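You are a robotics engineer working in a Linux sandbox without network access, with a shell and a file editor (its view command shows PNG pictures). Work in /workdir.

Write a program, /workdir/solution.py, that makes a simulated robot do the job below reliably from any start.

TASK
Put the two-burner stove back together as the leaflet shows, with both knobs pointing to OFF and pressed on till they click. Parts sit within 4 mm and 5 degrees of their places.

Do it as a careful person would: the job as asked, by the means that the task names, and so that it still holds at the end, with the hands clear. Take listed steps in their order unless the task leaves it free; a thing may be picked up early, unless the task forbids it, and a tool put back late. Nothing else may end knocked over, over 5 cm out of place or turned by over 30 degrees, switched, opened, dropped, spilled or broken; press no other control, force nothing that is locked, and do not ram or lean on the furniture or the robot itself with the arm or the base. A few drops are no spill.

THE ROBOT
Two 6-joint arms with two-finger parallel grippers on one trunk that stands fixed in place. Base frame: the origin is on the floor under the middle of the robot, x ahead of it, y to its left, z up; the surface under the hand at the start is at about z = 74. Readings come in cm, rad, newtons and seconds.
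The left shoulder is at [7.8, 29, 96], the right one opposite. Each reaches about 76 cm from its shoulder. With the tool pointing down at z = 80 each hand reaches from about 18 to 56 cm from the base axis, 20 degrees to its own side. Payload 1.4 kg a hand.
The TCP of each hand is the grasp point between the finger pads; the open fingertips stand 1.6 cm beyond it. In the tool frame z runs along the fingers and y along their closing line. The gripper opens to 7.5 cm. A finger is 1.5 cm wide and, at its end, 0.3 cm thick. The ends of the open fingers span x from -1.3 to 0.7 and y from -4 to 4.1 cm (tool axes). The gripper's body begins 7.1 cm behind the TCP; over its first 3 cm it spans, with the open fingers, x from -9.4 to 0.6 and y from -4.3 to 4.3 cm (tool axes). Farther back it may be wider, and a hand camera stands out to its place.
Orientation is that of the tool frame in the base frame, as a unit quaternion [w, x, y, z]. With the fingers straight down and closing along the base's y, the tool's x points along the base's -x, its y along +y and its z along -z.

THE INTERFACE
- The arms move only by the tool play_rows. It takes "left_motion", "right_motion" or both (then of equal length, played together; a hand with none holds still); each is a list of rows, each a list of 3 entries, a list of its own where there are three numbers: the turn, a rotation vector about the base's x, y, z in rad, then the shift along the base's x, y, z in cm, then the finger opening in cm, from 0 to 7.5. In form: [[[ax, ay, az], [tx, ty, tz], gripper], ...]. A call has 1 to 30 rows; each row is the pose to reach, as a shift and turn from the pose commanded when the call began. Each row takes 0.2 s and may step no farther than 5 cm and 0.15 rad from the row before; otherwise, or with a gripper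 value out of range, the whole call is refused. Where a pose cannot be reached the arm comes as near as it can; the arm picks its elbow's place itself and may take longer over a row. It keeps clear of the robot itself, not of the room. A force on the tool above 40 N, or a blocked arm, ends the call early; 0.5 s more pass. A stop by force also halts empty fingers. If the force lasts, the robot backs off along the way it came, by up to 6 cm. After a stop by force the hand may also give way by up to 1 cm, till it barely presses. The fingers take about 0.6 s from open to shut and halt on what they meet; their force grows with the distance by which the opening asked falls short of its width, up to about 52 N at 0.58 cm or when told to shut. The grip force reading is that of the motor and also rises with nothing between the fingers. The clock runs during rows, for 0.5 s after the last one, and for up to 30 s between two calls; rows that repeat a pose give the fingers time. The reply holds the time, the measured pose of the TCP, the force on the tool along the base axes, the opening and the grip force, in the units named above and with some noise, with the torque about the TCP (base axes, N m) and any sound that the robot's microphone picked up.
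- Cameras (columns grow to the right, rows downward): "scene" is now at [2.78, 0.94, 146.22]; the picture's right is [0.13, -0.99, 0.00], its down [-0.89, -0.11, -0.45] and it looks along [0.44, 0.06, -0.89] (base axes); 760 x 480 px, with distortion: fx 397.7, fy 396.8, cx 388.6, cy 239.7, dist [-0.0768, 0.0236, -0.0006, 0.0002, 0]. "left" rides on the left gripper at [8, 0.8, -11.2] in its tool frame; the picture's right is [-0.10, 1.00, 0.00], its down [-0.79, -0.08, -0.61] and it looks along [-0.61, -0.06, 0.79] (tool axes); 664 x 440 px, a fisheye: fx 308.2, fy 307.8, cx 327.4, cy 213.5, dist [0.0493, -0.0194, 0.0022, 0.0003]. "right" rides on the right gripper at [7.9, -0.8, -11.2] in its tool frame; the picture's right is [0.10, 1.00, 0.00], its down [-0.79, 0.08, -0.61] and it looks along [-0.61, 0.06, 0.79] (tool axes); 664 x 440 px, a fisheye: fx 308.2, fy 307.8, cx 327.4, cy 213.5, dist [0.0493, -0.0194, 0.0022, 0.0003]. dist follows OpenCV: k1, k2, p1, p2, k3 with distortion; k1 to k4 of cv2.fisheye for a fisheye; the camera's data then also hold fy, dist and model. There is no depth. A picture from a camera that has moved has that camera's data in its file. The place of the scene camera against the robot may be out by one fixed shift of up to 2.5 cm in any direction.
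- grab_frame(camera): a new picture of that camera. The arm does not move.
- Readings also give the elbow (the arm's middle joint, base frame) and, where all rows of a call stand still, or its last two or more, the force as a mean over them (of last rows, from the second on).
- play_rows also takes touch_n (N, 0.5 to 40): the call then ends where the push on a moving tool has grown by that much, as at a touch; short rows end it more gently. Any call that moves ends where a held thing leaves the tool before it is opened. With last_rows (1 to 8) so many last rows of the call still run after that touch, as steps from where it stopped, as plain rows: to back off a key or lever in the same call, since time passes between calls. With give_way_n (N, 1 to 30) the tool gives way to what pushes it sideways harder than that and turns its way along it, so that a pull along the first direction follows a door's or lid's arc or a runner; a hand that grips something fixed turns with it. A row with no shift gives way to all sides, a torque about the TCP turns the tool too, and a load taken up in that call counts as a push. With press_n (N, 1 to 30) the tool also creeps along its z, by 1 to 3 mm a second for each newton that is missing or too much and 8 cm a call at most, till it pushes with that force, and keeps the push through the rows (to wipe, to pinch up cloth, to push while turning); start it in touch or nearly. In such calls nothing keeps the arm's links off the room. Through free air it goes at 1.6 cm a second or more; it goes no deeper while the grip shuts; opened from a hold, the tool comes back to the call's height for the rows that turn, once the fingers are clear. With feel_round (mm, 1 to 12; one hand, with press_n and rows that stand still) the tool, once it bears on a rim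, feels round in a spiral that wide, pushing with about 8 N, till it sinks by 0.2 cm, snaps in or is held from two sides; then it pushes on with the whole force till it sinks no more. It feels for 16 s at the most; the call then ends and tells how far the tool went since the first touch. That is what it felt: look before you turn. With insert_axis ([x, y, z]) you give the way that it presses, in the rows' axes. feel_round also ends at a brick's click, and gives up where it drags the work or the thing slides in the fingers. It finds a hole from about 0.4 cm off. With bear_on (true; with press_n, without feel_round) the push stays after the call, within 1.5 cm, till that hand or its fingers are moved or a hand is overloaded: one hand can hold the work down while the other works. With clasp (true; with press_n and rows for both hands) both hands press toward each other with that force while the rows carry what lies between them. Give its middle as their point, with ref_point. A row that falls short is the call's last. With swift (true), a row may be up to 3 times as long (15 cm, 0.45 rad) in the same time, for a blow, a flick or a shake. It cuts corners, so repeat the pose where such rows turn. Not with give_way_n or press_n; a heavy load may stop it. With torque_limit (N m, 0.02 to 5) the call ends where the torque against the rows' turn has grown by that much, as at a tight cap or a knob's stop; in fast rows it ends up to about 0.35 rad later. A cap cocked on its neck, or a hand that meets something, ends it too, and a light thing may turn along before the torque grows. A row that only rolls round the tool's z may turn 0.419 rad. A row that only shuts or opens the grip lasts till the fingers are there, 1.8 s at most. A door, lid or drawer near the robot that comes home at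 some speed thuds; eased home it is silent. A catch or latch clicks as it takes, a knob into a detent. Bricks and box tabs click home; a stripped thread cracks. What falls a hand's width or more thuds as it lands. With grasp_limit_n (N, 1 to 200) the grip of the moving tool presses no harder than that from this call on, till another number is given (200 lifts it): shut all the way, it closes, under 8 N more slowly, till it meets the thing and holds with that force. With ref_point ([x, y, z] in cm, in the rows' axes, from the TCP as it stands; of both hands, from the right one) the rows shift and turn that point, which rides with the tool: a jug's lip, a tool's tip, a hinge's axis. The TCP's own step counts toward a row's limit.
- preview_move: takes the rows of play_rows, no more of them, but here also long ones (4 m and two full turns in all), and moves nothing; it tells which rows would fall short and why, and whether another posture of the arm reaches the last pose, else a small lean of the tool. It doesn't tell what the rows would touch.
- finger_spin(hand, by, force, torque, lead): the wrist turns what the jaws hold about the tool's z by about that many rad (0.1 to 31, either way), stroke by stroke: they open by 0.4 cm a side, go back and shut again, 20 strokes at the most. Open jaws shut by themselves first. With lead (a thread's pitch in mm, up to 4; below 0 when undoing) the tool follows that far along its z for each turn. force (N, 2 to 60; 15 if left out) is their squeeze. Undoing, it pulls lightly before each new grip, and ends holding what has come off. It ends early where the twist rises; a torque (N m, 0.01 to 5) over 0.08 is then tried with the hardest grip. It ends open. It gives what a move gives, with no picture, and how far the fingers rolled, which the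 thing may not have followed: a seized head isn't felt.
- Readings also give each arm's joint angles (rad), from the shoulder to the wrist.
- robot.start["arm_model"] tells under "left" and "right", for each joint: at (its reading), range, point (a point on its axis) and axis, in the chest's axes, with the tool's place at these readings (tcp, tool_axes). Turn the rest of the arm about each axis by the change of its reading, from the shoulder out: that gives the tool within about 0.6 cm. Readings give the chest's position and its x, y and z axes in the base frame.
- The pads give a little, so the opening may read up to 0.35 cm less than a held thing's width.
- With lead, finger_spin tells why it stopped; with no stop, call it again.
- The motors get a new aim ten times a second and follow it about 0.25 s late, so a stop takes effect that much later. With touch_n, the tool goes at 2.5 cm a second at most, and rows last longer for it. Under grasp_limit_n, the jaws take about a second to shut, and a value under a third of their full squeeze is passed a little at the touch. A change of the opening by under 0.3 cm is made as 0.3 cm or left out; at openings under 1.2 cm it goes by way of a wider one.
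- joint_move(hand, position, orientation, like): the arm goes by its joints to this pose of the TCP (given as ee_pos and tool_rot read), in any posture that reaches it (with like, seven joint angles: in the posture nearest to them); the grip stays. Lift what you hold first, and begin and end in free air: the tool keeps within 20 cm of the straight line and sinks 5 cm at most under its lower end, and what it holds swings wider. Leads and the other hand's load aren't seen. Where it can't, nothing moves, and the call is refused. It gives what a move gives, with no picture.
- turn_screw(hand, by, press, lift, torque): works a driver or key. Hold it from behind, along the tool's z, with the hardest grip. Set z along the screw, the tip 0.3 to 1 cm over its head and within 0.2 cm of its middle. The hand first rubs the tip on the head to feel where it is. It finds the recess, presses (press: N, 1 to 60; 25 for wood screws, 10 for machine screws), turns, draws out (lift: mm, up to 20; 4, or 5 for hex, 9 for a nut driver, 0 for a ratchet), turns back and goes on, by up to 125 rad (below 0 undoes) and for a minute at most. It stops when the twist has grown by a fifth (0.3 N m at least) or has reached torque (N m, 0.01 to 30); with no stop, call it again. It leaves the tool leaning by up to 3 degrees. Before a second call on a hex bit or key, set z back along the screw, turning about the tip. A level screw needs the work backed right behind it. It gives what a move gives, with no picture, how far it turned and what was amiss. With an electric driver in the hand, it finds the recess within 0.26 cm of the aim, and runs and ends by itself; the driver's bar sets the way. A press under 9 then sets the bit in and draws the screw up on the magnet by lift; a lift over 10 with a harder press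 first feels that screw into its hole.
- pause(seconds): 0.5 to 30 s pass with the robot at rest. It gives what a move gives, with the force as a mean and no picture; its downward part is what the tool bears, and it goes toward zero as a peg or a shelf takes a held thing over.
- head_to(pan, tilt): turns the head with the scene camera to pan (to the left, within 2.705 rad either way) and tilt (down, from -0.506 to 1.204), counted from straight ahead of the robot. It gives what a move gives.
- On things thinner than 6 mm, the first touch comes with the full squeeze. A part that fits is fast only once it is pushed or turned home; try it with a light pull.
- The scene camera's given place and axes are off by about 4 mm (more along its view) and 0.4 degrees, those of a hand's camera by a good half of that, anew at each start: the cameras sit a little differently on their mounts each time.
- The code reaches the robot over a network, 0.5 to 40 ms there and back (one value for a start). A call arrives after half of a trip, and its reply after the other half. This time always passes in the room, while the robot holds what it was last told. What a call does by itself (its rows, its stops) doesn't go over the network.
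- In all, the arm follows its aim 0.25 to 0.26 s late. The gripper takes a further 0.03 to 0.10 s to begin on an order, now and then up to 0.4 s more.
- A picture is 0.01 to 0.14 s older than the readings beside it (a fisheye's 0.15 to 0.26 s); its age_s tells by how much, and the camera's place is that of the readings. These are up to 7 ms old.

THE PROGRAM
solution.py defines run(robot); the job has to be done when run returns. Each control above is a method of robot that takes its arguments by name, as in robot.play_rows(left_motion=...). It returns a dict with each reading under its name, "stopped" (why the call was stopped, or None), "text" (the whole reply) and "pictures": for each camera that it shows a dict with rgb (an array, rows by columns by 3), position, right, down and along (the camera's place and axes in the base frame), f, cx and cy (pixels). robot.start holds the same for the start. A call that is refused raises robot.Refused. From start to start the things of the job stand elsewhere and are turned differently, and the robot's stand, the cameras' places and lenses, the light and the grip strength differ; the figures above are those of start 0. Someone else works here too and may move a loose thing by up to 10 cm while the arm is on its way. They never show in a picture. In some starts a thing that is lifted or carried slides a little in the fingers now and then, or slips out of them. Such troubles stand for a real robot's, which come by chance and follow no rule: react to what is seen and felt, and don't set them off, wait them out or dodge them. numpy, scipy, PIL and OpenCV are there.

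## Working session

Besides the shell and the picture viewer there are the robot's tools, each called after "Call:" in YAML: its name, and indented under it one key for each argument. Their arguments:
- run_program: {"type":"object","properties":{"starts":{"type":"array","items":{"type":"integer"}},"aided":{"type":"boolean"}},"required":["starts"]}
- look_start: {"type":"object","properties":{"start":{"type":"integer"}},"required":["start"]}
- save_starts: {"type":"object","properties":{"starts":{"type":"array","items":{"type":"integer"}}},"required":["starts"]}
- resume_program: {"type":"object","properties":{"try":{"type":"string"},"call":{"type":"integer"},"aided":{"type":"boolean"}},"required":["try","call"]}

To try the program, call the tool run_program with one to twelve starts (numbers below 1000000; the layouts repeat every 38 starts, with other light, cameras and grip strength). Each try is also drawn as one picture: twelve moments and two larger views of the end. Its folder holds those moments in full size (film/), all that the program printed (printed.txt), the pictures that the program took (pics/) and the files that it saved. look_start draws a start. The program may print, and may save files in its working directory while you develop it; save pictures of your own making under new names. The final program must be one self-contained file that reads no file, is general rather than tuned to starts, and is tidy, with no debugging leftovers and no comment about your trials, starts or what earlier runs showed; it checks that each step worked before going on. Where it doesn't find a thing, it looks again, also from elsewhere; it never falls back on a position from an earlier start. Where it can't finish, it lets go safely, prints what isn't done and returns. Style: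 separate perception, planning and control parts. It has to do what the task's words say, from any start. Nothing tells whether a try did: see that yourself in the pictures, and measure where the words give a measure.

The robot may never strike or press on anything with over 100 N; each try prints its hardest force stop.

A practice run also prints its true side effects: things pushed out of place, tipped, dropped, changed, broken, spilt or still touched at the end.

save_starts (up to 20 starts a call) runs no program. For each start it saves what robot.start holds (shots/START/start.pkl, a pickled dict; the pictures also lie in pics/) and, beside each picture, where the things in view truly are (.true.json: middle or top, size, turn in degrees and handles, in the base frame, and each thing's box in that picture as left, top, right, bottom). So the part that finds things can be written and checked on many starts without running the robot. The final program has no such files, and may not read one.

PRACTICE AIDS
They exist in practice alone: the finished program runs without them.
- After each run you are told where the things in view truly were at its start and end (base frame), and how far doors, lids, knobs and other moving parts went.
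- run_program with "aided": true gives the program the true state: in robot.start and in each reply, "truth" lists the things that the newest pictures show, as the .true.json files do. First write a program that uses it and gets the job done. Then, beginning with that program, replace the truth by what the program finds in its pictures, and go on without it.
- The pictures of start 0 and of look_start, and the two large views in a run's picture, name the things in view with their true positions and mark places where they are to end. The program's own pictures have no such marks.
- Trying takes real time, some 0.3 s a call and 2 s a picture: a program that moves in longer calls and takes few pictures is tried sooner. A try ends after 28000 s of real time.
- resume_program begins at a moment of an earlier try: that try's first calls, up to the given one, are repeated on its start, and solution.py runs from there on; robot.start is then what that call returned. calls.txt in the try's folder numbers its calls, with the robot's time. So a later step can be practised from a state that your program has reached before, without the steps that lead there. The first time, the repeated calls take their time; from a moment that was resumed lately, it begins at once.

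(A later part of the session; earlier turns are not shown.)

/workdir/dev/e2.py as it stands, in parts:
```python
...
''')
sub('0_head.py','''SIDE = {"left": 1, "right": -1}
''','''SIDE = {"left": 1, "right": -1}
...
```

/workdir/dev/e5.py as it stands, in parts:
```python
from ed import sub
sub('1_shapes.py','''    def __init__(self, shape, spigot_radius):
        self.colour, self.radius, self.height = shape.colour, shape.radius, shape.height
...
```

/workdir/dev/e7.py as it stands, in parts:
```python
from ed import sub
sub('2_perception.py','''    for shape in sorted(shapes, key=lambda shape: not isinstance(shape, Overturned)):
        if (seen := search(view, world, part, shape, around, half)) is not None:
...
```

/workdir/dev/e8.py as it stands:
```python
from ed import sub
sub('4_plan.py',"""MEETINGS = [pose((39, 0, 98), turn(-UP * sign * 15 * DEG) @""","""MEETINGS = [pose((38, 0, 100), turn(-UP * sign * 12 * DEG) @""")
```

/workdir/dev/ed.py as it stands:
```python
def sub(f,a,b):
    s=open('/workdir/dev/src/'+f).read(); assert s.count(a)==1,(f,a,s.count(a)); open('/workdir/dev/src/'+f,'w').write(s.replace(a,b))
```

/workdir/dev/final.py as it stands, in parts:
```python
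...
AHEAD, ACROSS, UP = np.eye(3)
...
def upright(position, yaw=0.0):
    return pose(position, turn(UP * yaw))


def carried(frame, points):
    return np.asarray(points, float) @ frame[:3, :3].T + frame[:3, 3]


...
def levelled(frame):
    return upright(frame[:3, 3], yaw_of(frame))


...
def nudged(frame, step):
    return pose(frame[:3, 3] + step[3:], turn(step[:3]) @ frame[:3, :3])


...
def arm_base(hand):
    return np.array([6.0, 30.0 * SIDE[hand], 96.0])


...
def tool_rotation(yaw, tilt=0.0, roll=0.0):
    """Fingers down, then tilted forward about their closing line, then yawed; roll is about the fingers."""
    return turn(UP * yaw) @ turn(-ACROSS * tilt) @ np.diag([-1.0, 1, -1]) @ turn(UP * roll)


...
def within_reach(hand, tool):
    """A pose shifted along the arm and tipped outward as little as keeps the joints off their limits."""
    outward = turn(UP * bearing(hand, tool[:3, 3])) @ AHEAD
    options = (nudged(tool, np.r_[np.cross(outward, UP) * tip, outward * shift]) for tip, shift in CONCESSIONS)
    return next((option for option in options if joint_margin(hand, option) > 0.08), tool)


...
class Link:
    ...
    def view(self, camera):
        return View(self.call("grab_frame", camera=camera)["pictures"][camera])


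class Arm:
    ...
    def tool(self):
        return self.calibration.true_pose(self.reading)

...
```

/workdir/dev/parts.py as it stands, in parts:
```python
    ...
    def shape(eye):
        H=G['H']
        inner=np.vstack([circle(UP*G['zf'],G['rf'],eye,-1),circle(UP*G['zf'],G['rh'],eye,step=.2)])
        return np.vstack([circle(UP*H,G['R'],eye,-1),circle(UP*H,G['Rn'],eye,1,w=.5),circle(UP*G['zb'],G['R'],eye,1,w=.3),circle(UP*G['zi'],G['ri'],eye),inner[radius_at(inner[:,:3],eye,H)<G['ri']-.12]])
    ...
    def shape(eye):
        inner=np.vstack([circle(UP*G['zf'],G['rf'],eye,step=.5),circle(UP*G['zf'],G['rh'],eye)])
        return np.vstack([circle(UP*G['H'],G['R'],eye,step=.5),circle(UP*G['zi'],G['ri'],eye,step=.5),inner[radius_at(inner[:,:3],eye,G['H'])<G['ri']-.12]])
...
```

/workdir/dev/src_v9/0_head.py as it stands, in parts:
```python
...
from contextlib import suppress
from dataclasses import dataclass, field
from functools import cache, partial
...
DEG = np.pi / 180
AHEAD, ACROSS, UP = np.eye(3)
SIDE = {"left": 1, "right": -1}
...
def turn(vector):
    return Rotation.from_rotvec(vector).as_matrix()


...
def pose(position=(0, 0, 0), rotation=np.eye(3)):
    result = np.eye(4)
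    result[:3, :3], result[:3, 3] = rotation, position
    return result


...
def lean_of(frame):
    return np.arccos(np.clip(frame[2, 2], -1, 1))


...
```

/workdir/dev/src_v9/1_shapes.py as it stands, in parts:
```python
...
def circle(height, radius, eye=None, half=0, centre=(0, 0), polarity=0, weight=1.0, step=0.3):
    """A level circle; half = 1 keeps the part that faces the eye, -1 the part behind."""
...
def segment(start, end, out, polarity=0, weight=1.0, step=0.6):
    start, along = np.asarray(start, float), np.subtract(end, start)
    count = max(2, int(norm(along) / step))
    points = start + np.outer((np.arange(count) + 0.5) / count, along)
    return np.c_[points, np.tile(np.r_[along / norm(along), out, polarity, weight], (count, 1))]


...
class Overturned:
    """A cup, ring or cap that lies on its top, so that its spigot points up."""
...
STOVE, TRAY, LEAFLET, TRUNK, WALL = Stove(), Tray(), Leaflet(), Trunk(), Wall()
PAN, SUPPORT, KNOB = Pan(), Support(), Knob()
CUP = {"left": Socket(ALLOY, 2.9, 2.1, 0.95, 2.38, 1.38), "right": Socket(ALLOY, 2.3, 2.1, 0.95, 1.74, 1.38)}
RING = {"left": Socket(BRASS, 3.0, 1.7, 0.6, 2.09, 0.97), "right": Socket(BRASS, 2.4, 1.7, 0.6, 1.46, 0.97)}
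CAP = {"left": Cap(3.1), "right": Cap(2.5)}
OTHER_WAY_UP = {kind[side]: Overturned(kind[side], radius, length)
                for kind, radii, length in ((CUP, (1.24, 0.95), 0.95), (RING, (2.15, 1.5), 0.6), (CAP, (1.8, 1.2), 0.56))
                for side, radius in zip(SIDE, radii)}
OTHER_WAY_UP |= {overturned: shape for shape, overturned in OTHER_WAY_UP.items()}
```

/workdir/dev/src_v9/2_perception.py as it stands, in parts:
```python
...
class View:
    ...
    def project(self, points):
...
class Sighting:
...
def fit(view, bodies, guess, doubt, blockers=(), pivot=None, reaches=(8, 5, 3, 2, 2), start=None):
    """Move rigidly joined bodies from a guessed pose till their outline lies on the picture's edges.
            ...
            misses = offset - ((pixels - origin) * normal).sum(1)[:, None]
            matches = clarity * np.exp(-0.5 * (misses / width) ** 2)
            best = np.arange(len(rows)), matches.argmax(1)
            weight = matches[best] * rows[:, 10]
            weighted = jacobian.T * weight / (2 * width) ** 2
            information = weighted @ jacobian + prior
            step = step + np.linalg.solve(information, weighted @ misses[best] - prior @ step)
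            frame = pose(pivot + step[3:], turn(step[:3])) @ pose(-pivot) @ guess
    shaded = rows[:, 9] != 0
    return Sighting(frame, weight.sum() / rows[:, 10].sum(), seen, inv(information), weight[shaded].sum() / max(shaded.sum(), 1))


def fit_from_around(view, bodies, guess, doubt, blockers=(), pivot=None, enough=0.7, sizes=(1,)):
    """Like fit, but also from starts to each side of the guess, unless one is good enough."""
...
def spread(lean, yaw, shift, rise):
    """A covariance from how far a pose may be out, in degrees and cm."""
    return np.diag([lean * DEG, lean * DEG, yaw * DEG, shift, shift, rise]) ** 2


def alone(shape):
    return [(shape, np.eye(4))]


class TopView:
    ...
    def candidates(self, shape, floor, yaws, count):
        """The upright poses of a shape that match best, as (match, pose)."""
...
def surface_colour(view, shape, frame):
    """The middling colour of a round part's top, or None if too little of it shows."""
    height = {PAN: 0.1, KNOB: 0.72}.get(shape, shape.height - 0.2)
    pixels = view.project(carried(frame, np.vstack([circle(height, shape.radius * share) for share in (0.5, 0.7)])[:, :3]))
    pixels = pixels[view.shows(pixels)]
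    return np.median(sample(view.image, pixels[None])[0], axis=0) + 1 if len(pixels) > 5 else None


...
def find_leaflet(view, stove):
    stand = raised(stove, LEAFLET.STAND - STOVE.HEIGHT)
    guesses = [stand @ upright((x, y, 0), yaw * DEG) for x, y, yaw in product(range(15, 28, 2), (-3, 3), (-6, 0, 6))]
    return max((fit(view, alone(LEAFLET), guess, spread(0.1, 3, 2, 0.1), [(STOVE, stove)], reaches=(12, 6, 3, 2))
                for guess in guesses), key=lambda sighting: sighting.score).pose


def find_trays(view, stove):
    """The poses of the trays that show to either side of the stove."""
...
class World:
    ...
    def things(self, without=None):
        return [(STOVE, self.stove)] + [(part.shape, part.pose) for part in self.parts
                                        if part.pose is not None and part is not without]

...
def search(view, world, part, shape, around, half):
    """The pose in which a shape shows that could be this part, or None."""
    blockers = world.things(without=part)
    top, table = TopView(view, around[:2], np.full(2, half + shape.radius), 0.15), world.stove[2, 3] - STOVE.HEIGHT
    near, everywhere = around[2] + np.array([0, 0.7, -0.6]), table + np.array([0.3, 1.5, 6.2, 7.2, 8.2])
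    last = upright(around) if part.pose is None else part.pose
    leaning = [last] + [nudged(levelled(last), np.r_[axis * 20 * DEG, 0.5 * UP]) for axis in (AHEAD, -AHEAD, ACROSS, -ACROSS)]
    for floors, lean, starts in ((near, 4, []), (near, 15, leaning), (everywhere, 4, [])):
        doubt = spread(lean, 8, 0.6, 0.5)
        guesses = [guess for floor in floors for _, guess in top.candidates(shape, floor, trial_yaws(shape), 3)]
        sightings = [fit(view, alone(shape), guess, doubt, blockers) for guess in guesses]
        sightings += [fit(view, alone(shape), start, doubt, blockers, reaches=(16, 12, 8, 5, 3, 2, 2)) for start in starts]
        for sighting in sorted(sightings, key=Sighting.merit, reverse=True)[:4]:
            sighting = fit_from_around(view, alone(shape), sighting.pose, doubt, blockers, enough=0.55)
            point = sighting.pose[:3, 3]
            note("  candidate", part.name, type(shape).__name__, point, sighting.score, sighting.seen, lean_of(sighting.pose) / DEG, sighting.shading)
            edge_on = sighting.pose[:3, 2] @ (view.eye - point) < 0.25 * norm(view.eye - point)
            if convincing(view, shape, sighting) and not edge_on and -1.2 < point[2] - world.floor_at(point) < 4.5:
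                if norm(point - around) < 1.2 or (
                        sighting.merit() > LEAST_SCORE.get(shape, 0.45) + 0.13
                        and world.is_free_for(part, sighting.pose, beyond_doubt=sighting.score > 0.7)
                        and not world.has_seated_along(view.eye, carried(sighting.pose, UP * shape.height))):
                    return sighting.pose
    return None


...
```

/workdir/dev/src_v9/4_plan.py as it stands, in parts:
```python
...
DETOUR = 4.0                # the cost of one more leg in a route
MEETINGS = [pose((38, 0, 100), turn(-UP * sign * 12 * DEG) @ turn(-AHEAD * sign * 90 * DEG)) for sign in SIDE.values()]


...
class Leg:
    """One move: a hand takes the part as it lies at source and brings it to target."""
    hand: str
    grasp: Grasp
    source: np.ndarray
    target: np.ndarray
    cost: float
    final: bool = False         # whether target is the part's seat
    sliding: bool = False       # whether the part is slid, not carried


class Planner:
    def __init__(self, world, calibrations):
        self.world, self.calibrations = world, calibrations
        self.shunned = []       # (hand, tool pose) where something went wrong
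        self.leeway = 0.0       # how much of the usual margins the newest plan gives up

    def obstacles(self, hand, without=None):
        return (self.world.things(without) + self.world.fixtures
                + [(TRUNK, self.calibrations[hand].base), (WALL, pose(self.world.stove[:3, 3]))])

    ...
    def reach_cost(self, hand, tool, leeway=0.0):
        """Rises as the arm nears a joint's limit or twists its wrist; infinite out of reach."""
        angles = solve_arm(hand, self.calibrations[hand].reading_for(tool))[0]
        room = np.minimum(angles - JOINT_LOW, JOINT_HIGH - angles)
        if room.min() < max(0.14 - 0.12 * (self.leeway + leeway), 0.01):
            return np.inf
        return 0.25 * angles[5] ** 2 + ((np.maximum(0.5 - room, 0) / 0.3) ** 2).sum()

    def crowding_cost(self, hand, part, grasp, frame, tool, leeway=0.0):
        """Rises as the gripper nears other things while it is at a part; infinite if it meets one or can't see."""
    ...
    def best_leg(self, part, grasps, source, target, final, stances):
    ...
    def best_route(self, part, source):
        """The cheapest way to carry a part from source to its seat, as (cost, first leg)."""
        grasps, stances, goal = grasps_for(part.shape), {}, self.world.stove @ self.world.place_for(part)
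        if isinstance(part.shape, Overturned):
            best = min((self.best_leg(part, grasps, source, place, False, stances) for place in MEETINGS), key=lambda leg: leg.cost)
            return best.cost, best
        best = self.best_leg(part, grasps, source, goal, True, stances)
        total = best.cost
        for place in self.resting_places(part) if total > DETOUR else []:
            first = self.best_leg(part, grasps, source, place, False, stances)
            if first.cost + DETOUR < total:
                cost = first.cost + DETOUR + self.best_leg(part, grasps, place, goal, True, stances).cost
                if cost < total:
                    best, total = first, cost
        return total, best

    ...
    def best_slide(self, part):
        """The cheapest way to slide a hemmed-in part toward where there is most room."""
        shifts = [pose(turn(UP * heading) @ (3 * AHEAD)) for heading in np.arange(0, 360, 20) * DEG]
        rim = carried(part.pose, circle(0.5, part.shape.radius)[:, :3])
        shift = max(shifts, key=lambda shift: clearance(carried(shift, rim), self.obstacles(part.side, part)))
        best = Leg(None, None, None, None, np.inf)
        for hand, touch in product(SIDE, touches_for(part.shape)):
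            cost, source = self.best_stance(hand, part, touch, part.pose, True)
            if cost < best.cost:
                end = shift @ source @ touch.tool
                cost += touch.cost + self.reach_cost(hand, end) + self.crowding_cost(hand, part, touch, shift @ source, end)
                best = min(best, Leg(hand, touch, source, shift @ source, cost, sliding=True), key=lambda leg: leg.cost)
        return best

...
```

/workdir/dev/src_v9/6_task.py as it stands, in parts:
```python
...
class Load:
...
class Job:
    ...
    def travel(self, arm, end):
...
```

```bash
cd /workdir/dev; cat src/5_control.py; cat tail.py
```

```text
# ======================================================================================
# Control
# ======================================================================================

class Setback(Exception):
    """A step went wrong in a way that another attempt may mend."""


class Link:
    """Calls the robot and keeps its newest readings."""

    def __init__(self, robot):
        self.robot, self.readings, self.sounds = robot, robot.start, []

    def call(self, name, **arguments):
        try:
            reply = getattr(self.robot, name)(**arguments)
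        except self.robot.Refused as refusal:
            raise Setback(refusal) from refusal
        if "left_ee_pos" in reply:
            self.readings = reply
        if reply.get("heard"):
            self.sounds.append(str(reply["heard"]))
        return reply

    @property
    def clicked(self):
        return any(word in sound for sound in self.sounds for word in ("snap", "click"))

    def view(self, camera):
        return View(self.call("grab_frame", camera=camera)["pictures"][camera])


class Arm:
    """Moves one tool to poses in the room and takes pictures with its camera."""
    ROW_SHIFT, ROW_TURN, ROWS = 3.0, 0.13, 30
    MOST_SAG = np.repeat([5 * DEG, 2.0], 3)

    def __init__(self, link, hand):
        self.link, self.hand = link, hand
        self.calibration = Calibration(hand)
        self.mount_error = np.eye(4)
        self.aim, self.opening = self.reading, min(self.width, 7.5)
        self.sag = np.zeros(6)      # how far from its aim the tool comes to rest

    @property
    def reading(self):
        w, x, y, z = self.link.readings[self.hand + "_tool_rot"]
        return pose(self.link.readings[self.hand + "_ee_pos"], Rotation.from_quat([x, y, z, w]).as_matrix())

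    @property
    def tool(self):
        return self.calibration.true_pose(self.reading)

    @property
    def doubt(self):
        return self.calibration.doubt(self.reading)

    @property
    def width(self):
        return self.link.readings[self.hand + "_gripper_width"]

    def play(self, aims, pace=1.0, **options):
        """Lead the aim through poses as the arm reads them. Returns whether a touch ended the move."""
        rows, last = [], self.aim
        for aim in aims:
            step = gap(last, aim)
            count = int(max(norm(step[:3]) / self.ROW_TURN, norm(step[3:]) / self.ROW_SHIFT) / pace) + 1
            rows += [nudged(last, step * (index + 1) / count) for index in range(count)]
            last = aim
        for first in range(0, len(rows), self.ROWS):
            batch = rows[first:first + self.ROWS]
            motion = [[step[:3].tolist(), step[3:].tolist(), float(self.opening)]
                      for step in (gap(self.aim, row) for row in batch)]
            reply = self.link.call("play_rows", **{self.hand + "_motion": motion}, **options)
            stop = reply["stopped"] or "out of reach" * ("out of reach" in reply["text"])
            self.aim = self.reading if stop else batch[-1]
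            if stop and "by as much as was asked" in stop:
                return True
            if stop:
                raise Setback(stop)
        return False

    def follow(self, tools, **options):
        return self.play([nudged(self.calibration.reading_for(tool), -self.sag) for tool in tools], **options)

    def settle(self, tool, run_up=1.8 * UP, tolerance=0.08):
        """Come slowly to a pose along one line, and again, till the sag on that line is allowed for."""
        for share in (0.9, 0.6, 0.5, 0.5, 0.4):
            self.follow([pose(run_up * rest) @ tool for rest in (1, 1, 0.75, 0.5, 0.25, 0)])
            miss = gap(tool, self.tool)
            self.sag = np.clip(self.sag + share * miss, -self.MOST_SAG, self.MOST_SAG)
            if norm(miss[3:5]) < tolerance and abs(miss[5]) < 0.25 and norm(miss[:3]) < 1 * DEG:
                return

    def lift(self, height, **options):
        self.play([within_reach(self.hand, raised(self.aim, height * share)) for share in (0.33, 0.66, 1)], **options)

    def press(self, force):
        self.play([self.aim] * 10, press_n=force, insert_axis=[0, 0, -1])

    def grip(self, opening, **options):
        self.opening = float(np.clip(opening, 0, 7.5))
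        self.play([self.aim], **options)

    def come_to_rest(self):
        for _ in range(5):
            before = self.reading
            self.link.call("pause", seconds=0.5)
            if norm(gap(before, self.reading)[3:]) < 0.15:
                return

    def look(self, calibrate_mount=False):
        """A picture from the hand, placed in the room as well as the calibration allows."""
        self.come_to_rest()                         # the picture is older than the readings
        view, fingers = self.link.view(self.hand), Fingers(self.width)
        view.camera = inv(self.reading) @ view.camera
        if calibrate_mount:
            sighting = fit(view, alone(fingers), np.eye(4), spread(0.15, 0.15, 0.2, 0.2), pivot=view.eye)
            if sighting.score > 0.7:
                self.mount_error = inv(sighting.pose)
        view.camera = self.mount_error @ view.camera
        for hull in fingers.hulls():
            view.leave_out(hull)
        view.camera = self.tool @ view.camera
        return view

    def correct(self, view, correction, doubt_left):
        """Take in that the newest view, and the tool with it, truly lies elsewhere."""
        self.calibration.learn(self.reading, correction @ self.tool, doubt_left)
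        view.camera = correction @ view.camera



# ---------------- DEV TAIL ----------------
import pickle, traceback, time
KK = np.r_[[1 / DEG] * 3, 1, 1, 1]
np.set_printoptions(precision=2, suppress=True, linewidth=200)
_LOG, _OUT, _TRUTH = [], [], {}
def note(*a):
    _OUT.append(f"[{len(_LOG)},{sum(e[0]=='grab_frame' for e in _LOG)-1}] " + " ".join(f"{x:.2f}" if isinstance(x, (float, np.floating)) else str(x) for x in a))
class _Rec:
    def __init__(s, r): s.r = r; s.start = r.start; s.Refused = r.Refused
    def __getattr__(s, n):
        def f(**k):
            r = getattr(s.r, n)(**k); _LOG.append((n, k, dict(r, pictures={c: {a: b for a, b in p.items() if a != 'rgb'} for c, p in (r.get('pictures') or {}).items()}), None))
            for t in r.get('truth') or []:
                if t['name'] in ('two-burner stove', 'stove leaflet') or 'tray' in t['name']: continue
                old = _TRUTH.setdefault(t['name'], [])
                if n == 'grab_frame' and not any(np.allclose(o, t['centre'], atol=.3) for o in old):
                    if len(_LOG) > 30: note('      T', t['name'], t['centre'], t.get('tilt'))
                    old.append(t['centre'])
            extra = [l for l in r.get('text', '').split('\n') if any(w in l.lower() for w in ('sound', 'heard', 'click', 'thud', 'reach', 'slid', 'left the'))]
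            extra = [l for l in extra if l != r.get('stopped')]
            if r.get('stopped') or extra: note('   !!', n, (r.get('stopped') or '').split(';')[0], extra)
            return r
        return f
_run = run
def run(robot):
    try: _run(_Rec(robot))
    except Exception: print(traceback.format_exc()[-1500:])
    finally:
        note('cpu', time.process_time())
        open('notes.txt', 'w').write('\n'.join(_OUT) + '\n'); pickle.dump(_LOG, open('log.pkl', 'wb'))
```

```bash
cd /workdir/dev; cat src/6_task.py
```

```text
# ======================================================================================
# The task
# ======================================================================================

TRIAL_OFFSETS = np.array([(0, 0), (0, 0), (0, 0), (0.2, 0), (-0.2, 0), (0, 0.2), (0, -0.2)])
ATTEMPTS = 20


class Unfinished(Exception):
    """The job can't be taken any further."""


@dataclass
class Load:
    part: Part
    grasp: Grasp
    held: np.ndarray            # the part's pose in the tool's frame
    origin: np.ndarray          # where it was taken from


def facing_like(shape, frame, wanted):
    """A part's pose, turned about its own axis as near to a wanted yaw as its symmetry allows."""
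    miss = wrapped(yaw_of(wanted) - yaw_of(frame))
    return frame @ upright((0, 0, 0), miss - (wrapped(miss, shape.period) if shape.period else 0))


class Job:
    def __init__(self, robot):
        self.link = Link(robot)
        self.arms = {hand: Arm(self.link, hand) for hand in SIDE}
        self.world = self.planner = self.working = self.load = None

    def run(self):
        for arm in self.arms.values():
            self.park(arm)
        self.map_table()
        for hand in SIDE:
            self.calibrate(self.take_turn(hand))
        for part in self.world.parts:
            self.install(part)
        for part in self.doubtful_parts():
            part.seated = False
            self.install(part)

    # ---- getting about

    def park(self, arm):
        """Lift a hand and swing it aside, out of the other's way and the scene camera's view."""
        spot = np.array([13, 48 * SIDE[arm.hand], 99])
        end = pose(spot, tool_rotation(bearing(arm.hand, spot)))
        for height in (95, 99, 103):
            with suppress(Setback):
                arm.play(sum(arch(arm.hand, arm.reading, end, height), []))
                return
        raise Unfinished(f"the {arm.hand} arm is blocked")

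    def take_turn(self, hand):
        if self.working not in (None, hand):
            self.park(self.arms[self.working])
        self.working = hand
        return self.arms.get(hand)

    def travel(self, arm, end):
        points, load = gripper_points(arm.opening, arm.opening), self.load if arm.hand == self.working else None
        if load is not None:
            points = np.vstack([points, carried(load.held, underside_points(load.part.shape))])
        aims = self.planner.path(arm.hand, arm.tool, end, points)
        if aims is None:
            raise Setback("no clear way for the hand")
        arm.play(aims, pace=1.0 if load is None else 0.7)

    # ---- looking from above

    def scene_view(self, pan):
        self.take_turn(None)
        self.link.call("head_to", pan=pan, tilt=1.0)
        return self.link.view("scene")

    def map_table(self):
        for pan in (0.0, 0.25, -0.25):
            view = self.scene_view(pan)
            stove = find_stove_from_above(view)
            if stove.score > 0.5:
                break
        else:
            raise Unfinished("the stove isn't in sight")
        world = self.world = World(levelled(stove.pose))
        view.camera = world.stove @ inv(stove.pose) @ view.camera
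        world.fixtures = [(TRAY, frame) for frame in find_trays(view, world.stove)] + [(LEAFLET, find_leaflet(view, world.stove))]
        survey(view, world, world.parts)
        self.planner = Planner(world, {hand: arm.calibration for hand, arm in self.arms.items()})

    def placed_scene_view(self, pan):
        """A scene picture whose camera is placed by the stove, unless the stove itself has moved."""
        view, world = self.scene_view(pan), self.world
        stove = fit(view, world.assembly(), world.stove, spread(0.4, 0.4, 0.5, 0.5))
        note("scene", pan, stove.score, gap(world.stove, stove.pose) * KK)
        if stove.score > 0.4:
            view.camera = world.stove @ inv(stove.pose) @ view.camera
        elif (stove := find_stove_from_above(view)).score > 0.45:
            world.move_stove(upright(np.r_[stove.pose[:2, 3], world.stove[2, 3]], yaw_of(stove.pose)))
        return view

    def look_over_table(self, pan=0.0):
        view = self.placed_scene_view(pan)
        survey(view, self.world, [part for part in self.world.parts if not part.seated and not part.home])

    def doubtful_parts(self):
        """Those uppermost parts that the scene camera doesn't show in their places."""
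        view, world = self.placed_scene_view(0.0), self.world
        covered = [part.base for part in world.parts]
        return [part for part in world.parts if part not in covered and not shows_in_place(view, world, part)]

    # ---- looking from a hand

    def calibrate(self, arm):
        """Look at the stove from several postures to learn where the hand truly is."""
        sign, world, sightings = SIDE[arm.hand], self.world, 0
        for x, y, height, yaw, tilt in ((-8, 12, 14, -15, 0), (-5, 6, 11, -10, 20), (-6, 16, 11, -75, 0), (-8, 6, 11, 25, 0)):
            spot = carried(world.stove, (x, sign * y, height))
            tools = [pose(spot + back * (arm_base(arm.hand) - spot) * (1, 1, 0), tool_rotation(sign * yaw * DEG, tilt * DEG))
                     for back in (0, 0.1, 0.2, 0.3)]
            with suppress(Setback):
                self.travel(arm, min(tools, key=lambda tool: round(min(self.planner.reach_cost(arm.hand, tool), 99) / 2)))
            view = arm.look(calibrate_mount=not sightings)
            stove = fit(view, alone(STOVE), world.stove, arm.doubt, pivot=arm.tool[:3, 3], reaches=(3, 2),
                        start=find_stove_from_hand(view, world.stove).pose)
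            note("calibrate", arm.hand, stove.score, gap(arm.tool, world.stove @ inv(stove.pose) @ arm.tool) * KK)
            if stove.score > 0.55:
                arm.correct(view, world.stove @ inv(stove.pose), stove.covariance)
                sightings += 1
        if sightings < 2:
            raise Unfinished(f"the {arm.hand} hand's camera doesn't find the stove")

    def register(self, arm, view, part, place):
        """Correct the arm and its view by the stove, its pans and what a part, now at place, is to rest on."""
        world = self.world
        marks = [other for other in world.parts if other is part.base or other.shape is PAN and other.seated]
        landmarks = alone(STOVE) + [(other.shape, inv(world.stove) @ other.pose) for other in marks]
        blockers = [(other.shape, other.pose) for other in world.parts
                    if other.pose is not None and other not in (part, *marks)] + [(part.shape, place)]
        stove = fit_from_around(view, landmarks, world.stove, arm.doubt, blockers, arm.tool[:3, 3], enough=0.6, sizes=(2,))
        note("  stove", gap(arm.tool, world.stove @ inv(stove.pose) @ arm.tool) * KK, stove.score, stove.seen)
        if stove.score > 0.45:
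            arm.correct(view, world.stove @ inv(stove.pose), stove.covariance)
        return stove.score > 0.45

    def watch_load(self, arm, over_stove=True):
        """Measure how the held part sits in the fingers. Returns whether the stove was recognised."""
        view, tool, load = arm.look(), arm.tool, self.load
        if not load.grasp.holds(arm.width):
            raise Setback("it has slipped in the fingers")
        seen = follow_held(view, load.part.shape, tool @ load.held, load.grasp.doubt(tool), tool)
        if seen is not None:
            load.held = inv(tool) @ seen
        return over_stove and self.register(arm, view, load.part, tool @ load.held)

    def locate(self, part, hint):
        """Look for a part till it shows: near a hint with a hand, from above, then everywhere with the hands."""
        spots = [carried(self.world.stove, (x, y, 0)) for x, y in ((22, -38), (-3, -42), (0, 0), (-3, 42), (22, 38))]
        yaws = 0.0, 0.6, -0.6
        looks = [partial(self.look_from_hand, part, hint, yaw) for yaw in yaws if hint is not None]
        looks += [partial(self.look_over_table, pan) for pan in (0.0, 0.5, -0.5)]
        looks += [partial(self.look_from_hand, part, spot, yaw) for yaw, spot in product(yaws, spots)]
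        for look in looks:
            with suppress(Setback):
                look()
            if part.pose is not None:
                return
        raise Unfinished(f"the {part.name} isn't in sight")

    def look_from_hand(self, part, spot, yaw):
        arm = self.take_turn("left" if spot[1] > 0 else "right")
        spot, heading = np.r_[spot[:2], self.world.floor_at(spot)], bearing(arm.hand, spot) + yaw
        arm.opening = 7.5
        self.travel(arm, within_reach(arm.hand, pose(spot + turn(UP * heading) @ (-9, 0, 15), tool_rotation(heading, 20 * DEG))))
        part.pose = find_part(arm.look(), self.world, part, spot, 20)

    # ---- one part

    def install(self, part):
        hint = None
        for _ in range(ATTEMPTS):
            if part.pose is None:
                self.locate(part, hint)
            leg = self.planner.next_leg(part)
            if leg is None:
                note("no route for", part.name, part.pose[:3, 3])
                hint, part.pose = part.pose[:3, 3], None
                continue
            note("==", part.name, leg.hand, "final" if leg.final else "slide" if leg.sliding else "rest", "cost", leg.cost, "tilt", np.arccos(-leg.grasp.tool[2, 2]) / DEG, "w", leg.grasp.width, leg.grasp.shove, "yaws", yaw_of(leg.source) / DEG, yaw_of(leg.target) / DEG)
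            arm = self.take_turn(leg.hand)
            try:
                if self.approach(arm, part, leg):
                    self.move(arm, part, leg)
                hint = leg.target[:3, 3]
            except Setback as reason:
                note("SETBACK", str(reason)[:80], arm.width)
                self.planner.shun(leg)
                arm, part.upset = self.arms[self.working], True
                hint = (leg.source if self.load is None else arm.tool @ self.load.held)[:3, 3]
                self.recover(arm)
                self.look_over_table()
            if part.seated:
                return
        raise Unfinished(f"the {part.name} can't be brought to its place")

    def approach(self, arm, part, leg):
        """Bring the open fingers up to a part. Returns False if the leg doesn't suit what shows there."""
        shape, grasp, world = part.shape, leg.grasp, self.world
        arm.opening = grasp.opening
        self.travel(arm, raised(leg.source @ grasp.clear, 4))
        view = arm.look()
        if part.home and self.register(arm, view, part, part.pose) and self.accept(view, part):
            return False
        seen = find_part(view, world, part, part.pose[:3, 3])
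        if self.as_planned(part, seen, leg) and part.shape is shape:
            arm.settle(part.pose @ grasp.clear, grasp.run_up(part.pose), 0.3)
            view = arm.look()
            seen = follow_part(view, shape, part.pose, spread(2, 5, 0.3, 0.3), world.things(without=part))
            seen = find_part(view, world, part, part.pose[:3, 3]) if seen is None or part.upset else seen
            return self.as_planned(part, seen, leg) and part.shape is shape
        return False

    def as_planned(self, part, seen, leg):
        """Note where a part was seen. Returns whether the leg can still take it from there."""
        if seen is None:
            self.world.misses.append((part.shape, part.pose))
            part.pose, part.home = None, False
            raise Setback("it isn't where it was")
        part.pose = facing_like(part.shape, as_it_lies(seen), leg.source)
        note("  seen", gap(leg.source, part.pose) * KK)
        return self.planner.still_suits(leg, part)

    def move(self, arm, part, leg):
        arm.settle(part.pose @ leg.grasp.clear, leg.grasp.run_up(part.pose), 0.15)
        arm.follow([part.pose @ leg.grasp.entry], pace=0.16, touch_n=12)
        note("  at it", gap(part.pose @ leg.grasp.entry, arm.tool) * KK)
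        part.home = False
        if leg.sliding:
            self.slide(arm, part, pose((leg.target - leg.source)[:3, 3]))
        else:
            self.pick(arm, part, leg.grasp)
            if not leg.final and lean_of(leg.target) > 1:
                arm, leg = self.hand_over(arm, part, leg.target)
            self.put(arm, leg.target, leg.final)

    @staticmethod
    def slide(arm, part, shift):
        """Draw a part along with the fingertips pressed lightly on its top."""
        part.pose = shift @ part.pose
        arm.play([arm.aim] * 10 + [shift @ arm.aim], pace=0.1, press_n=4, insert_axis=[0, 0, -1])
        arm.lift(3, pace=0.4)

    def pick(self, arm, part, grasp):
        origin = part.pose
        arm.grip(0)
        note("  grip", "width", arm.width, grasp.width)
        if not grasp.holds(arm.width):
            raise Setback("the fingers have missed it")
        self.load, part.pose = Load(part, grasp, inv(grasp.tool) @ pose(grasp.lift), origin @ pose(AHEAD * grasp.shove)), None
        arm.lift(3)
        self.watch_load(arm, over_stove=False)
        note("  in hand", gap(origin, origin @ grasp.tool @ self.load.held) * KK)

    def hand_over(self, giver, part, meeting):
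        """Right an overturned part by passing it to the other hand. Returns that arm and its leg."""
        self.travel(giver, meeting @ inv(self.load.held))
        self.watch_load(giver, over_stove=False)
        taker, shape = self.arms[OTHER[giver.hand]], OTHER_WAY_UP[part.shape]
        leg = self.planner.taking_over(taker.hand, part, giver.tool @ self.load.held)
        if leg is None:
            raise Setback("there is no room to set it down")
        try:
            self.take_from_air(taker, shape, leg.grasp, leg.source)
        except Setback:
            self.let_go(taker)
            self.park(taker)
            raise
        part.shape, self.load = shape, Load(part, leg.grasp, inv(leg.grasp.tool), leg.target)
        self.let_go(giver)
        self.take_turn(taker.hand)
        return taker, leg

    def take_from_air(self, arm, shape, grasp, place):
        arm.opening = grasp.opening
        self.travel(arm, place @ raised(grasp.clear, 3))
        for back in (1, 0, 0):
            sighting = fit_from_around(arm.look(), alone(shape), place, spread(3, 3, 0.6, 0.6))
            note("  offered", gap(place, sighting.pose) * KK, sighting.score)
            if sighting.score > 0.35:
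                place = pose(sighting.pose[:3, 3], place[:3, :3])
            arm.settle(place @ raised(grasp.clear, back), grasp.run_up(place), 0.15)
        arm.follow([place @ grasp.tool], pace=0.16, touch_n=12)
        arm.grip(0)
        note("  taken", arm.width, grasp.width)
        if not grasp.holds(arm.width):
            raise Setback("the other hand has missed it")

    @staticmethod
    def let_go(arm, way_back=4):
        with suppress(Setback):
            arm.grip(7.5)
            arm.play([within_reach(arm.hand, arm.aim @ pose(-way_back * UP))], pace=0.4)

    def put(self, arm, goal, final):
        """Carry the held part to a place on the stove, let go of it and look at it."""
        part = self.load.part
        hover = (part.plunge if final else 0.3) + 0.55
        self.travel(arm, raised(goal @ inv(self.load.held), hover + LOOK_HEIGHT))
        recognised = self.watch_load(arm)
        if final:
            part.home = self.seat(arm, goal, hover, recognised)
        else:
            self.set_down(arm, goal)
        self.release(arm, goal)
        view = arm.look()
        self.register(arm, view, part, goal)
        if not self.accept(view, part):
            part.pose = find_part(view, self.world, part, goal[:3, 3])

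    def accept(self, view, part):
        """Take a part as seated if it went home and the picture agrees."""
        seen = see_seated(view, self.world, part) if part.home else None
        if seen is not None:
            part.pose, part.seated = seen, True
        return part.seated

    def line_up(self, arm, goal):
        """Bring the held part to a pose, by sight. Returns whether the stove was recognised."""
        recognised = False
        for _ in range(3):
            arm.settle(goal @ inv(self.load.held))
            recognised |= self.watch_load(arm)
            miss = gap(arm.tool @ self.load.held, goal)
            note("  servo", miss * KK)
            if norm(miss[3:5]) < 0.13 and abs(miss[5]) < 0.4 and norm(miss[:3]) < 2.5 * DEG:
                break
        return recognised

    def seat(self, arm, goal, hover, recognised):
        """Lower the held part into its seat. Returns whether it went home."""
        load, plunge, drift = self.load, self.load.part.plunge, np.zeros(2)
        down = max(0.5 * plunge, 0.3)
        for trial in TRIAL_OFFSETS:
            offset = trial - drift
            if not (self.line_up(arm, pose(np.r_[offset, hover]) @ goal) or recognised):
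                raise Setback("the stove isn't where it was")
            self.link.sounds.clear()
            arm.follow([pose(np.r_[offset, -0.15]) @ goal @ inv(load.held)], pace=0.16, touch_n=12)
            miss = self.way_left(arm, goal)
            if down <= miss[2] < 0.9 * plunge and norm(miss[:2] - offset) < 0.45:     # caught on its way in
                arm.play([pose(np.r_[miss[:2] - offset, -miss[2] - 0.15]) @ arm.aim], pace=0.16, touch_n=12)
                miss = self.way_left(arm, goal)
            if miss[2] < down:
                return load.part.shape is not KNOB or self.press_on(arm)
            drift = np.clip(drift + 0.6 * (miss[:2] - trial), -0.4, 0.4)
            arm.lift(hover + 0.5, pace=0.3)
        raise Setback("it doesn't go down")

    def way_left(self, arm, goal):
        """Where the held part shows, as a shift from its goal."""
        self.watch_load(arm)
        note("  down", gap(goal, arm.tool @ self.load.held) * KK, self.link.readings[arm.hand + "_contact_force"])
        return gap(goal, arm.tool @ self.load.held)[3:]

    def press_on(self, arm):
        """Push a knob down its stem and ease off again. Returns whether it clicked."""
        for force in (20, 26, 30):
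            if not self.link.clicked:
                arm.press(force)
        arm.press(4)
        return self.link.clicked

    def set_down(self, arm, place):
        """Stand the held part on a level surface."""
        arm.settle(raised(place, 1.0) @ inv(self.load.held), tolerance=0.3)
        arm.follow([raised(place, -0.3) @ inv(self.load.held)], pace=0.16, touch_n=12)

    def release(self, arm, place):
        load, self.load = self.load, None
        load.part.pose = place
        if load.grasp.lift[2] > 0:
            arm.follow([raised(arm.tool, load.grasp.lift[2])])
        arm.grip(min(load.grasp.opening, arm.width + 1.4))
        arm.play([within_reach(arm.hand, pose(place[:3, :3] @ load.grasp.way_out) @ arm.aim)], pace=0.4)
        arm.lift(3, pace=0.4)

    def recover(self, arm):
        """After a setback: put what is still held back, or else down where it is, and draw away."""
        load = self.load
        if self.is_holding(arm):
            with suppress(Setback):
                arm.lift(2, pace=0.4)
                self.travel(arm, raised(load.origin, 3) @ inv(load.held))
                self.set_down(arm, load.origin)
                self.release(arm, load.origin)
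        if self.is_holding(arm):
            point = (arm.tool @ load.held)[:3, 3]
            with suppress(Setback):
                arm.play([raised(arm.aim, self.world.floor_at(point) - point[2])], pace=0.16, touch_n=12)
        self.load = None
        with suppress(Setback):
            arm.grip(max(arm.opening, arm.width + 1.4))
            arm.play([within_reach(arm.hand, arm.aim @ pose(-2 * UP))], pace=0.4)
        with suppress(Setback):
            arm.lift(3)

    def is_holding(self, arm):
        return self.load is not None and arm.width > self.load.grasp.width / 2


def run(robot):
    job = Job(robot)
    try:
        job.run()
    except (Unfinished, Setback) as reason:
        parts = parts_in_order() if job.world is None else job.world.parts
        print(f"Stopped: {reason}. Not in place:", ", ".join(part.name for part in parts if not part.seated))
    with suppress(Unfinished):
        job.take_turn(None)
```

```bash
cd /workdir/dev; cat > e1.py <<'EOF'
from ed import sub
sub('4_plan.py', '''MEETINGS = [pose((38, 0, 100), turn(-UP * sign * 12 * DEG) @ turn(-AHEAD * sign * 90 * DEG)) for sign in SIDE.values()]
''', '''# Poses in the air, on its edge, in which one hand offers an overturned part to the other.
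MEETINGS = [pose((38, 0, 100), turn(-UP * sign * 12 * DEG) @ turn(-AHEAD * sign * 90 * DEG)) for sign in SIDE.values()]
''')
sub('4_plan.py', '''    sliding: bool = False       # whether the part is slid, not carried
''', '''    sliding: bool = False       # whether the part is slid, not carried
    handing_over: bool = False  # whether the other hand takes the part at target
''')
sub('4_plan.py', '''            best = min((self.best_leg(part, grasps, source, place, False, stances) for place in MEETINGS), key=lambda leg: leg.cost)
            return best.cost, best
''', '''            best = cheapest(self.best_leg(part, grasps, source, place, False, stances) for place in MEETINGS)
            return best.cost, replace(best, handing_over=True)
''')
sub('4_plan.py', '''                best = min(best, Leg(hand, touch, source, shift @ source, cost, sliding=True), key=lambda leg: leg.cost)
''', '''                best = cheapest([best, Leg(hand, touch, source, shift @ source, cost, sliding=True)])
''')
sub('4_plan.py', '''class Planner:
''', '''def cheapest(legs):
    return min(legs, key=lambda leg: leg.cost)


class Planner:
''')
sub('0_head.py', 'from dataclasses import dataclass, field', 'from dataclasses import dataclass, field, replace')
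sub('6_task.py', 'if not leg.final and lean_of(leg.target) > 1:', 'if leg.handing_over:')
EOF
PYTHONPATH=. python e1.py; ./final.sh; awk 'length>120{print FILENAME":"FNR": "length": "$0}' final.py
```

```text
1922 final.py
final.py:236: 122:         return np.vstack([segment(*ends, -AHEAD)] + [segment(end, end + 0.7 * self.TOP, end / self.HALF) for end in ends])
final.py:279: 130:         floor = np.vstack([circle(self.recess_floor, self.recess_radius - 0.15, eye, -1, polarity=-afar, weight=0.4 + 0.6 * afar),
final.py:386: 121:         blade = [(x, 0, self.TIP), (x, 0.3, self.TIP), (x, 0.77, -1), (x, 0, -6), (-6.5, 0, -6), (self.FAR, 0, self.TIP)]
final.py:398: 121:                 for kind, radii, length in ((CUP, (1.24, 0.95), 0.95), (RING, (2.15, 1.5), 0.6), (CAP, (1.8, 1.2), 0.56))
final.py:546: 129:     return Sighting(frame, weight.sum() / rows[:, 10].sum(), seen, inv(information), weight[shaded].sum() / max(shaded.sum(), 1))
final.py:621: 123:     pixels = view.project(carried(frame, np.vstack([circle(height, shape.radius * share) for share in (0.5, 0.7)])[:, :3]))
final.py:650: 127:         found += [(match, given @ inv(view.camera) @ guess) for match, guess in top.candidates(STOVE, expected[2, 3], yaws, 1)]
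final.py:820: 123:             greys = [surface_colour(view, PAN, part.pose) for part in parts if part.shape is PAN and part.pose is not None]
final.py:852: 126:     leaning = [last] + [nudged(levelled(last), np.r_[axis * 20 * DEG, 0.5 * UP]) for axis in (AHEAD, -AHEAD, ACROSS, -ACROSS)]
final.py:857: 123:         sightings += [fit(view, alone(shape), start, doubt, blockers, reaches=(16, 12, 8, 5, 3, 2, 2)) for start in starts]
final.py:904: 126:     sighting = fit(view, alone(part.shape), part.pose, spread(2, 3, 0.3, 0.05), world.things(without=part), reaches=(3, 2, 2))
final.py:1147: 123:               for y in np.linspace(least_opening / 2, opening / 2 + np.interp(z, depth, thickness), 3) for sign in (1, -1)]
final.py:1302: 133:         sources = [offered @ upright(UP * shape.height, yaw) @ pose(rotation=turn(AHEAD * np.pi)) for yaw in (np.pi / 2, -np.pi / 2)]
final.py:1318: 124:                 cost += touch.cost + self.reach_cost(hand, end) + self.crowding_cost(hand, part, touch, shift @ source, end)
final.py:1604: 130:         world.fixtures = [(TRAY, frame) for frame in find_trays(view, world.stove)] + [(LEAFLET, find_leaflet(view, world.stove))]
final.py:1633: 126:         for x, y, height, yaw, tilt in ((-8, 12, 14, -15, 0), (-5, 6, 11, -10, 20), (-6, 16, 11, -75, 0), (-8, 6, 11, 25, 0)):
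final.py:1635: 125:             tools = [pose(spot + back * (arm_base(arm.hand) - spot) * (1, 1, 0), tool_rotation(sign * yaw * DEG, tilt * DEG))
final.py:1638: 122:                 self.travel(arm, min(tools, key=lambda tool: round(min(self.planner.reach_cost(arm.hand, tool), 99) / 2)))
final.py:1655: 123:         stove = fit_from_around(view, landmarks, world.stove, arm.doubt, blockers, arm.tool[:3, 3], enough=0.6, sizes=(2,))
final.py:1688: 129:         self.travel(arm, within_reach(arm.hand, pose(spot + turn(UP * heading) @ (-9, 0, 15), tool_rotation(heading, 20 * DEG))))
final.py:1767: 126:         self.load, part.pose = Load(part, grasp, inv(grasp.tool) @ pose(grasp.lift), origin @ pose(AHEAD * grasp.shove)), None
```

```bash
cd /workdir/dev; cat > e2.py <<'EOF'
from ed import sub
S,P,L,T='1_shapes.py','2_perception.py','4_plan.py','6_task.py'
sub(S,'''        return np.vstack([segment(*ends, -AHEAD)] + [segment(end, end + 0.7 * self.TOP, end / self.HALF) for end in ends])
''','''        flanks = [segment(end, end + 0.7 * self.TOP, end / self.HALF) for end in ends]
        return np.vstack([segment(*ends, -AHEAD), *flanks])
''')
sub(S,'''        floor = np.vstack([circle(self.recess_floor, self.recess_radius - 0.15, eye, -1, polarity=-afar, weight=0.4 + 0.6 * afar),
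                           circle(self.recess_floor, 0.71, polarity=afar, step=0.12)])
''','''        back = circle(self.recess_floor, self.recess_radius - 0.15, eye, -1, polarity=-afar, weight=0.4 + 0.6 * afar)
        floor = np.vstack([back, circle(self.recess_floor, 0.71, polarity=afar, step=0.12)])
''')
sub(S,'''        blade = [(x, 0, self.TIP), (x, 0.3, self.TIP), (x, 0.77, -1), (x, 0, -6), (-6.5, 0, -6), (self.FAR, 0, self.TIP)]
''','''        tip = self.TIP
        blade = [(x, 0, tip), (x, 0.3, tip), (x, 0.77, -1), (x, 0, -6), (-6.5, 0, -6), (self.FAR, 0, tip)]
''')
sub(S,'''OTHER_WAY_UP = {kind[side]: Overturned(kind[side], radius, length)
                for kind, radii, length in ((CUP, (1.24, 0.95), 0.95), (RING, (2.15, 1.5), 0.6), (CAP, (1.8, 1.2), 0.56))
                for side, radius in zip(SIDE, radii)}
''','''SPIGOTS = (CUP, (1.24, 0.95), 0.95), (RING, (2.15, 1.5), 0.6), (CAP, (1.8, 1.2), 0.56)     # kind, radii, length
OTHER_WAY_UP = {kind[side]: Overturned(kind[side], radius, length)
                for kind, radii, length in SPIGOTS for side, radius in zip(SIDE, radii)}
''')
sub(P,'''    shaded = rows[:, 9] != 0
    return Sighting(frame, weight.sum() / rows[:, 10].sum(), seen, inv(information), weight[shaded].sum() / max(shaded.sum(), 1))
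''','''    shaded = rows[:, 9] != 0
    shading = weight[shaded].sum() / max(shaded.sum(), 1)
    return Sighting(frame, weight.sum() / rows[:, 10].sum(), seen, inv(information), shading)
''')
sub(P,'''    pixels = view.project(carried(frame, np.vstack([circle(height, shape.radius * share) for share in (0.5, 0.7)])[:, :3]))
''','''    points = np.vstack([circle(height, shape.radius * share) for share in (0.5, 0.7)])[:, :3]
    pixels = view.project(carried(frame, points))
''')
sub(P,'''        found += [(match, given @ inv(view.camera) @ guess) for match, guess in top.candidates(STOVE, expected[2, 3], yaws, 1)]
''','''        found += [(match, given @ inv(view.camera) @ guess)
                  for match, guess in top.candidates(STOVE, expected[2, 3], yaws, 1)]
''')
sub(P,'''            greys = [surface_colour(view, PAN, part.pose) for part in parts if part.shape is PAN and part.pose is not None]
''','''            greys = [surface_colour(view, PAN, part.pose) for part in parts
                     if part.shape is PAN and part.pose is not None]
''')
sub(P,'''    leaning = [last] + [nudged(levelled(last), np.r_[axis * 20 * DEG, 0.5 * UP]) for axis in (AHEAD, -AHEAD, ACROSS, -ACROSS)]
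''','''    leaning = [last] + [nudged(levelled(last), np.r_[axis * 20 * DEG, 0.5 * UP])
                        for axis in (AHEAD, -AHEAD, ACROSS, -ACROSS)]
''')
sub(P,'''        sightings += [fit(view, alone(shape), start, doubt, blockers, reaches=(16, 12, 8, 5, 3, 2, 2)) for start in starts]
''','''        sightings += [fit(view, alone(shape), start, doubt, blockers, reaches=(16, 12, 8, 5, 3, 2, 2))
                      for start in starts]
''')
sub(P,'''    sighting = fit(view, alone(part.shape), part.pose, spread(2, 3, 0.3, 0.05), world.things(without=part), reaches=(3, 2, 2))
''','''    blockers = world.things(without=part)
    sighting = fit(view, alone(part.shape), part.pose, spread(2, 3, 0.3, 0.05), blockers, reaches=(3, 2, 2))
''')
sub(L,'''              for y in np.linspace(least_opening / 2, opening / 2 + np.interp(z, depth, thickness), 3) for sign in (1, -1)]
''','''              for y in np.linspace(least_opening / 2, opening / 2 + np.interp(z, depth, thickness), 3)
              for sign in (1, -1)]
''')
sub(L,'''        sources = [offered @ upright(UP * shape.height, yaw) @ pose(rotation=turn(AHEAD * np.pi)) for yaw in (np.pi / 2, -np.pi / 2)]
''','''        sources = [offered @ upright(UP * shape.height, yaw) @ pose(rotation=turn(AHEAD * np.pi))
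                   for yaw in (np.pi / 2, -np.pi / 2)]
''')
sub(L,'''                end = shift @ source @ touch.tool
                cost += touch.cost + self.reach_cost(hand, end) + self.crowding_cost(hand, part, touch, shift @ source, end)
                best = cheapest([best, Leg(hand, touch, source, shift @ source, cost, sliding=True)])
''','''                target = shift @ source
                end = target @ touch.tool
                cost += touch.cost + self.reach_cost(hand, end) + self.crowding_cost(hand, part, touch, target, end)
                best = cheapest([best, Leg(hand, touch, source, target, cost, sliding=True)])
''')
sub(T,'''        world.fixtures = [(TRAY, frame) for frame in find_trays(view, world.stove)] + [(LEAFLET, find_leaflet(view, world.stove))]
''','''        world.fixtures = [(TRAY, frame) for frame in find_trays(view, world.stove)]
        world.fixtures.append((LEAFLET, find_leaflet(view, world.stove)))
''')
sub(T,'''        for x, y, height, yaw, tilt in ((-8, 12, 14, -15, 0), (-5, 6, 11, -10, 20), (-6, 16, 11, -75, 0), (-8, 6, 11, 25, 0)):
            spot = carried(world.stove, (x, sign * y, height))
            tools = [pose(spot + back * (arm_base(arm.hand) - spot) * (1, 1, 0), tool_rotation(sign * yaw * DEG, tilt * DEG))
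                     for back in (0, 0.1, 0.2, 0.3)]
            with suppress(Setback):
                self.travel(arm, min(tools, key=lambda tool: round(min(self.planner.reach_cost(arm.hand, tool), 99) / 2)))
''','''        for x, y, height, yaw, tilt in VIEWPOINTS:
            spot, rotation = carried(world.stove, (x, sign * y, height)), tool_rotation(sign * yaw * DEG, tilt * DEG)
            tools = [pose(spot + back * (arm_base(arm.hand) - spot) * (1, 1, 0), rotation) for back in (0, 0.1, 0.2, 0.3)]
            costs = [round(min(self.planner.reach_cost(arm.hand, tool), 99) / 2) for tool in tools]
            with suppress(Setback):
                self.travel(arm, tools[np.argmin(costs)])
''')
sub(T,'''ATTEMPTS = 20
''','''ATTEMPTS = 20
# For the left hand, over the stove: x, y, height, and yaw and tilt in degrees.
VIEWPOINTS = (-8, 12, 14, -15, 0), (-5, 6, 11, -10, 20), (-6, 16, 11, -75, 0), (-8, 6, 11, 25, 0)
''')
sub(T,'''            tools = [pose(spot + back * (arm_base(arm.hand) - spot) * (1, 1, 0), rotation) for back in (0, 0.1, 0.2, 0.3)]
''','''            inward = (arm_base(arm.hand) - spot) * (1, 1, 0)
            tools = [pose(spot + share * inward, rotation) for share in (0, 0.1, 0.2, 0.3)]
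''')
sub(T,'''        stove = fit_from_around(view, landmarks, world.stove, arm.doubt, blockers, arm.tool[:3, 3], enough=0.6, sizes=(2,))
''','''        stove = fit_from_around(view, landmarks, world.stove, arm.doubt, blockers, arm.tool[:3, 3],
                                enough=0.6, sizes=(2,))
''')
sub(T,'''        self.travel(arm, within_reach(arm.hand, pose(spot + turn(UP * heading) @ (-9, 0, 15), tool_rotation(heading, 20 * DEG))))
''','''        tool = pose(spot + turn(UP * heading) @ (-9, 0, 15), tool_rotation(heading, 20 * DEG))
        self.travel(arm, within_reach(arm.hand, tool))
''')
sub(T,'''        self.load, part.pose = Load(part, grasp, inv(grasp.tool) @ pose(grasp.lift), origin @ pose(AHEAD * grasp.shove)), None
''','''        self.load = Load(part, grasp, inv(grasp.tool) @ pose(grasp.lift), origin @ pose(AHEAD * grasp.shove))
        part.pose = None
''')
EOF
PYTHONPATH=. python e2.py; ./final.sh; awk 'length>120{print FILENAME":"FNR": "length": "$0}' final.py; ./build.sh; tail -5 ../solution.py; ls ../
```

```text
1941 final.py
    try: _run(_Rec(robot))
    except Exception: print(traceback.format_exc()[-1500:])
    finally:
        note('cpu', time.process_time())
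        open('notes.txt', 'w').write('\n'.join(_OUT) + '\n'); pickle.dump(_LOG, open('log.pkl', 'wb'))
dev
pics
runs
shots
solution.py
start0
```

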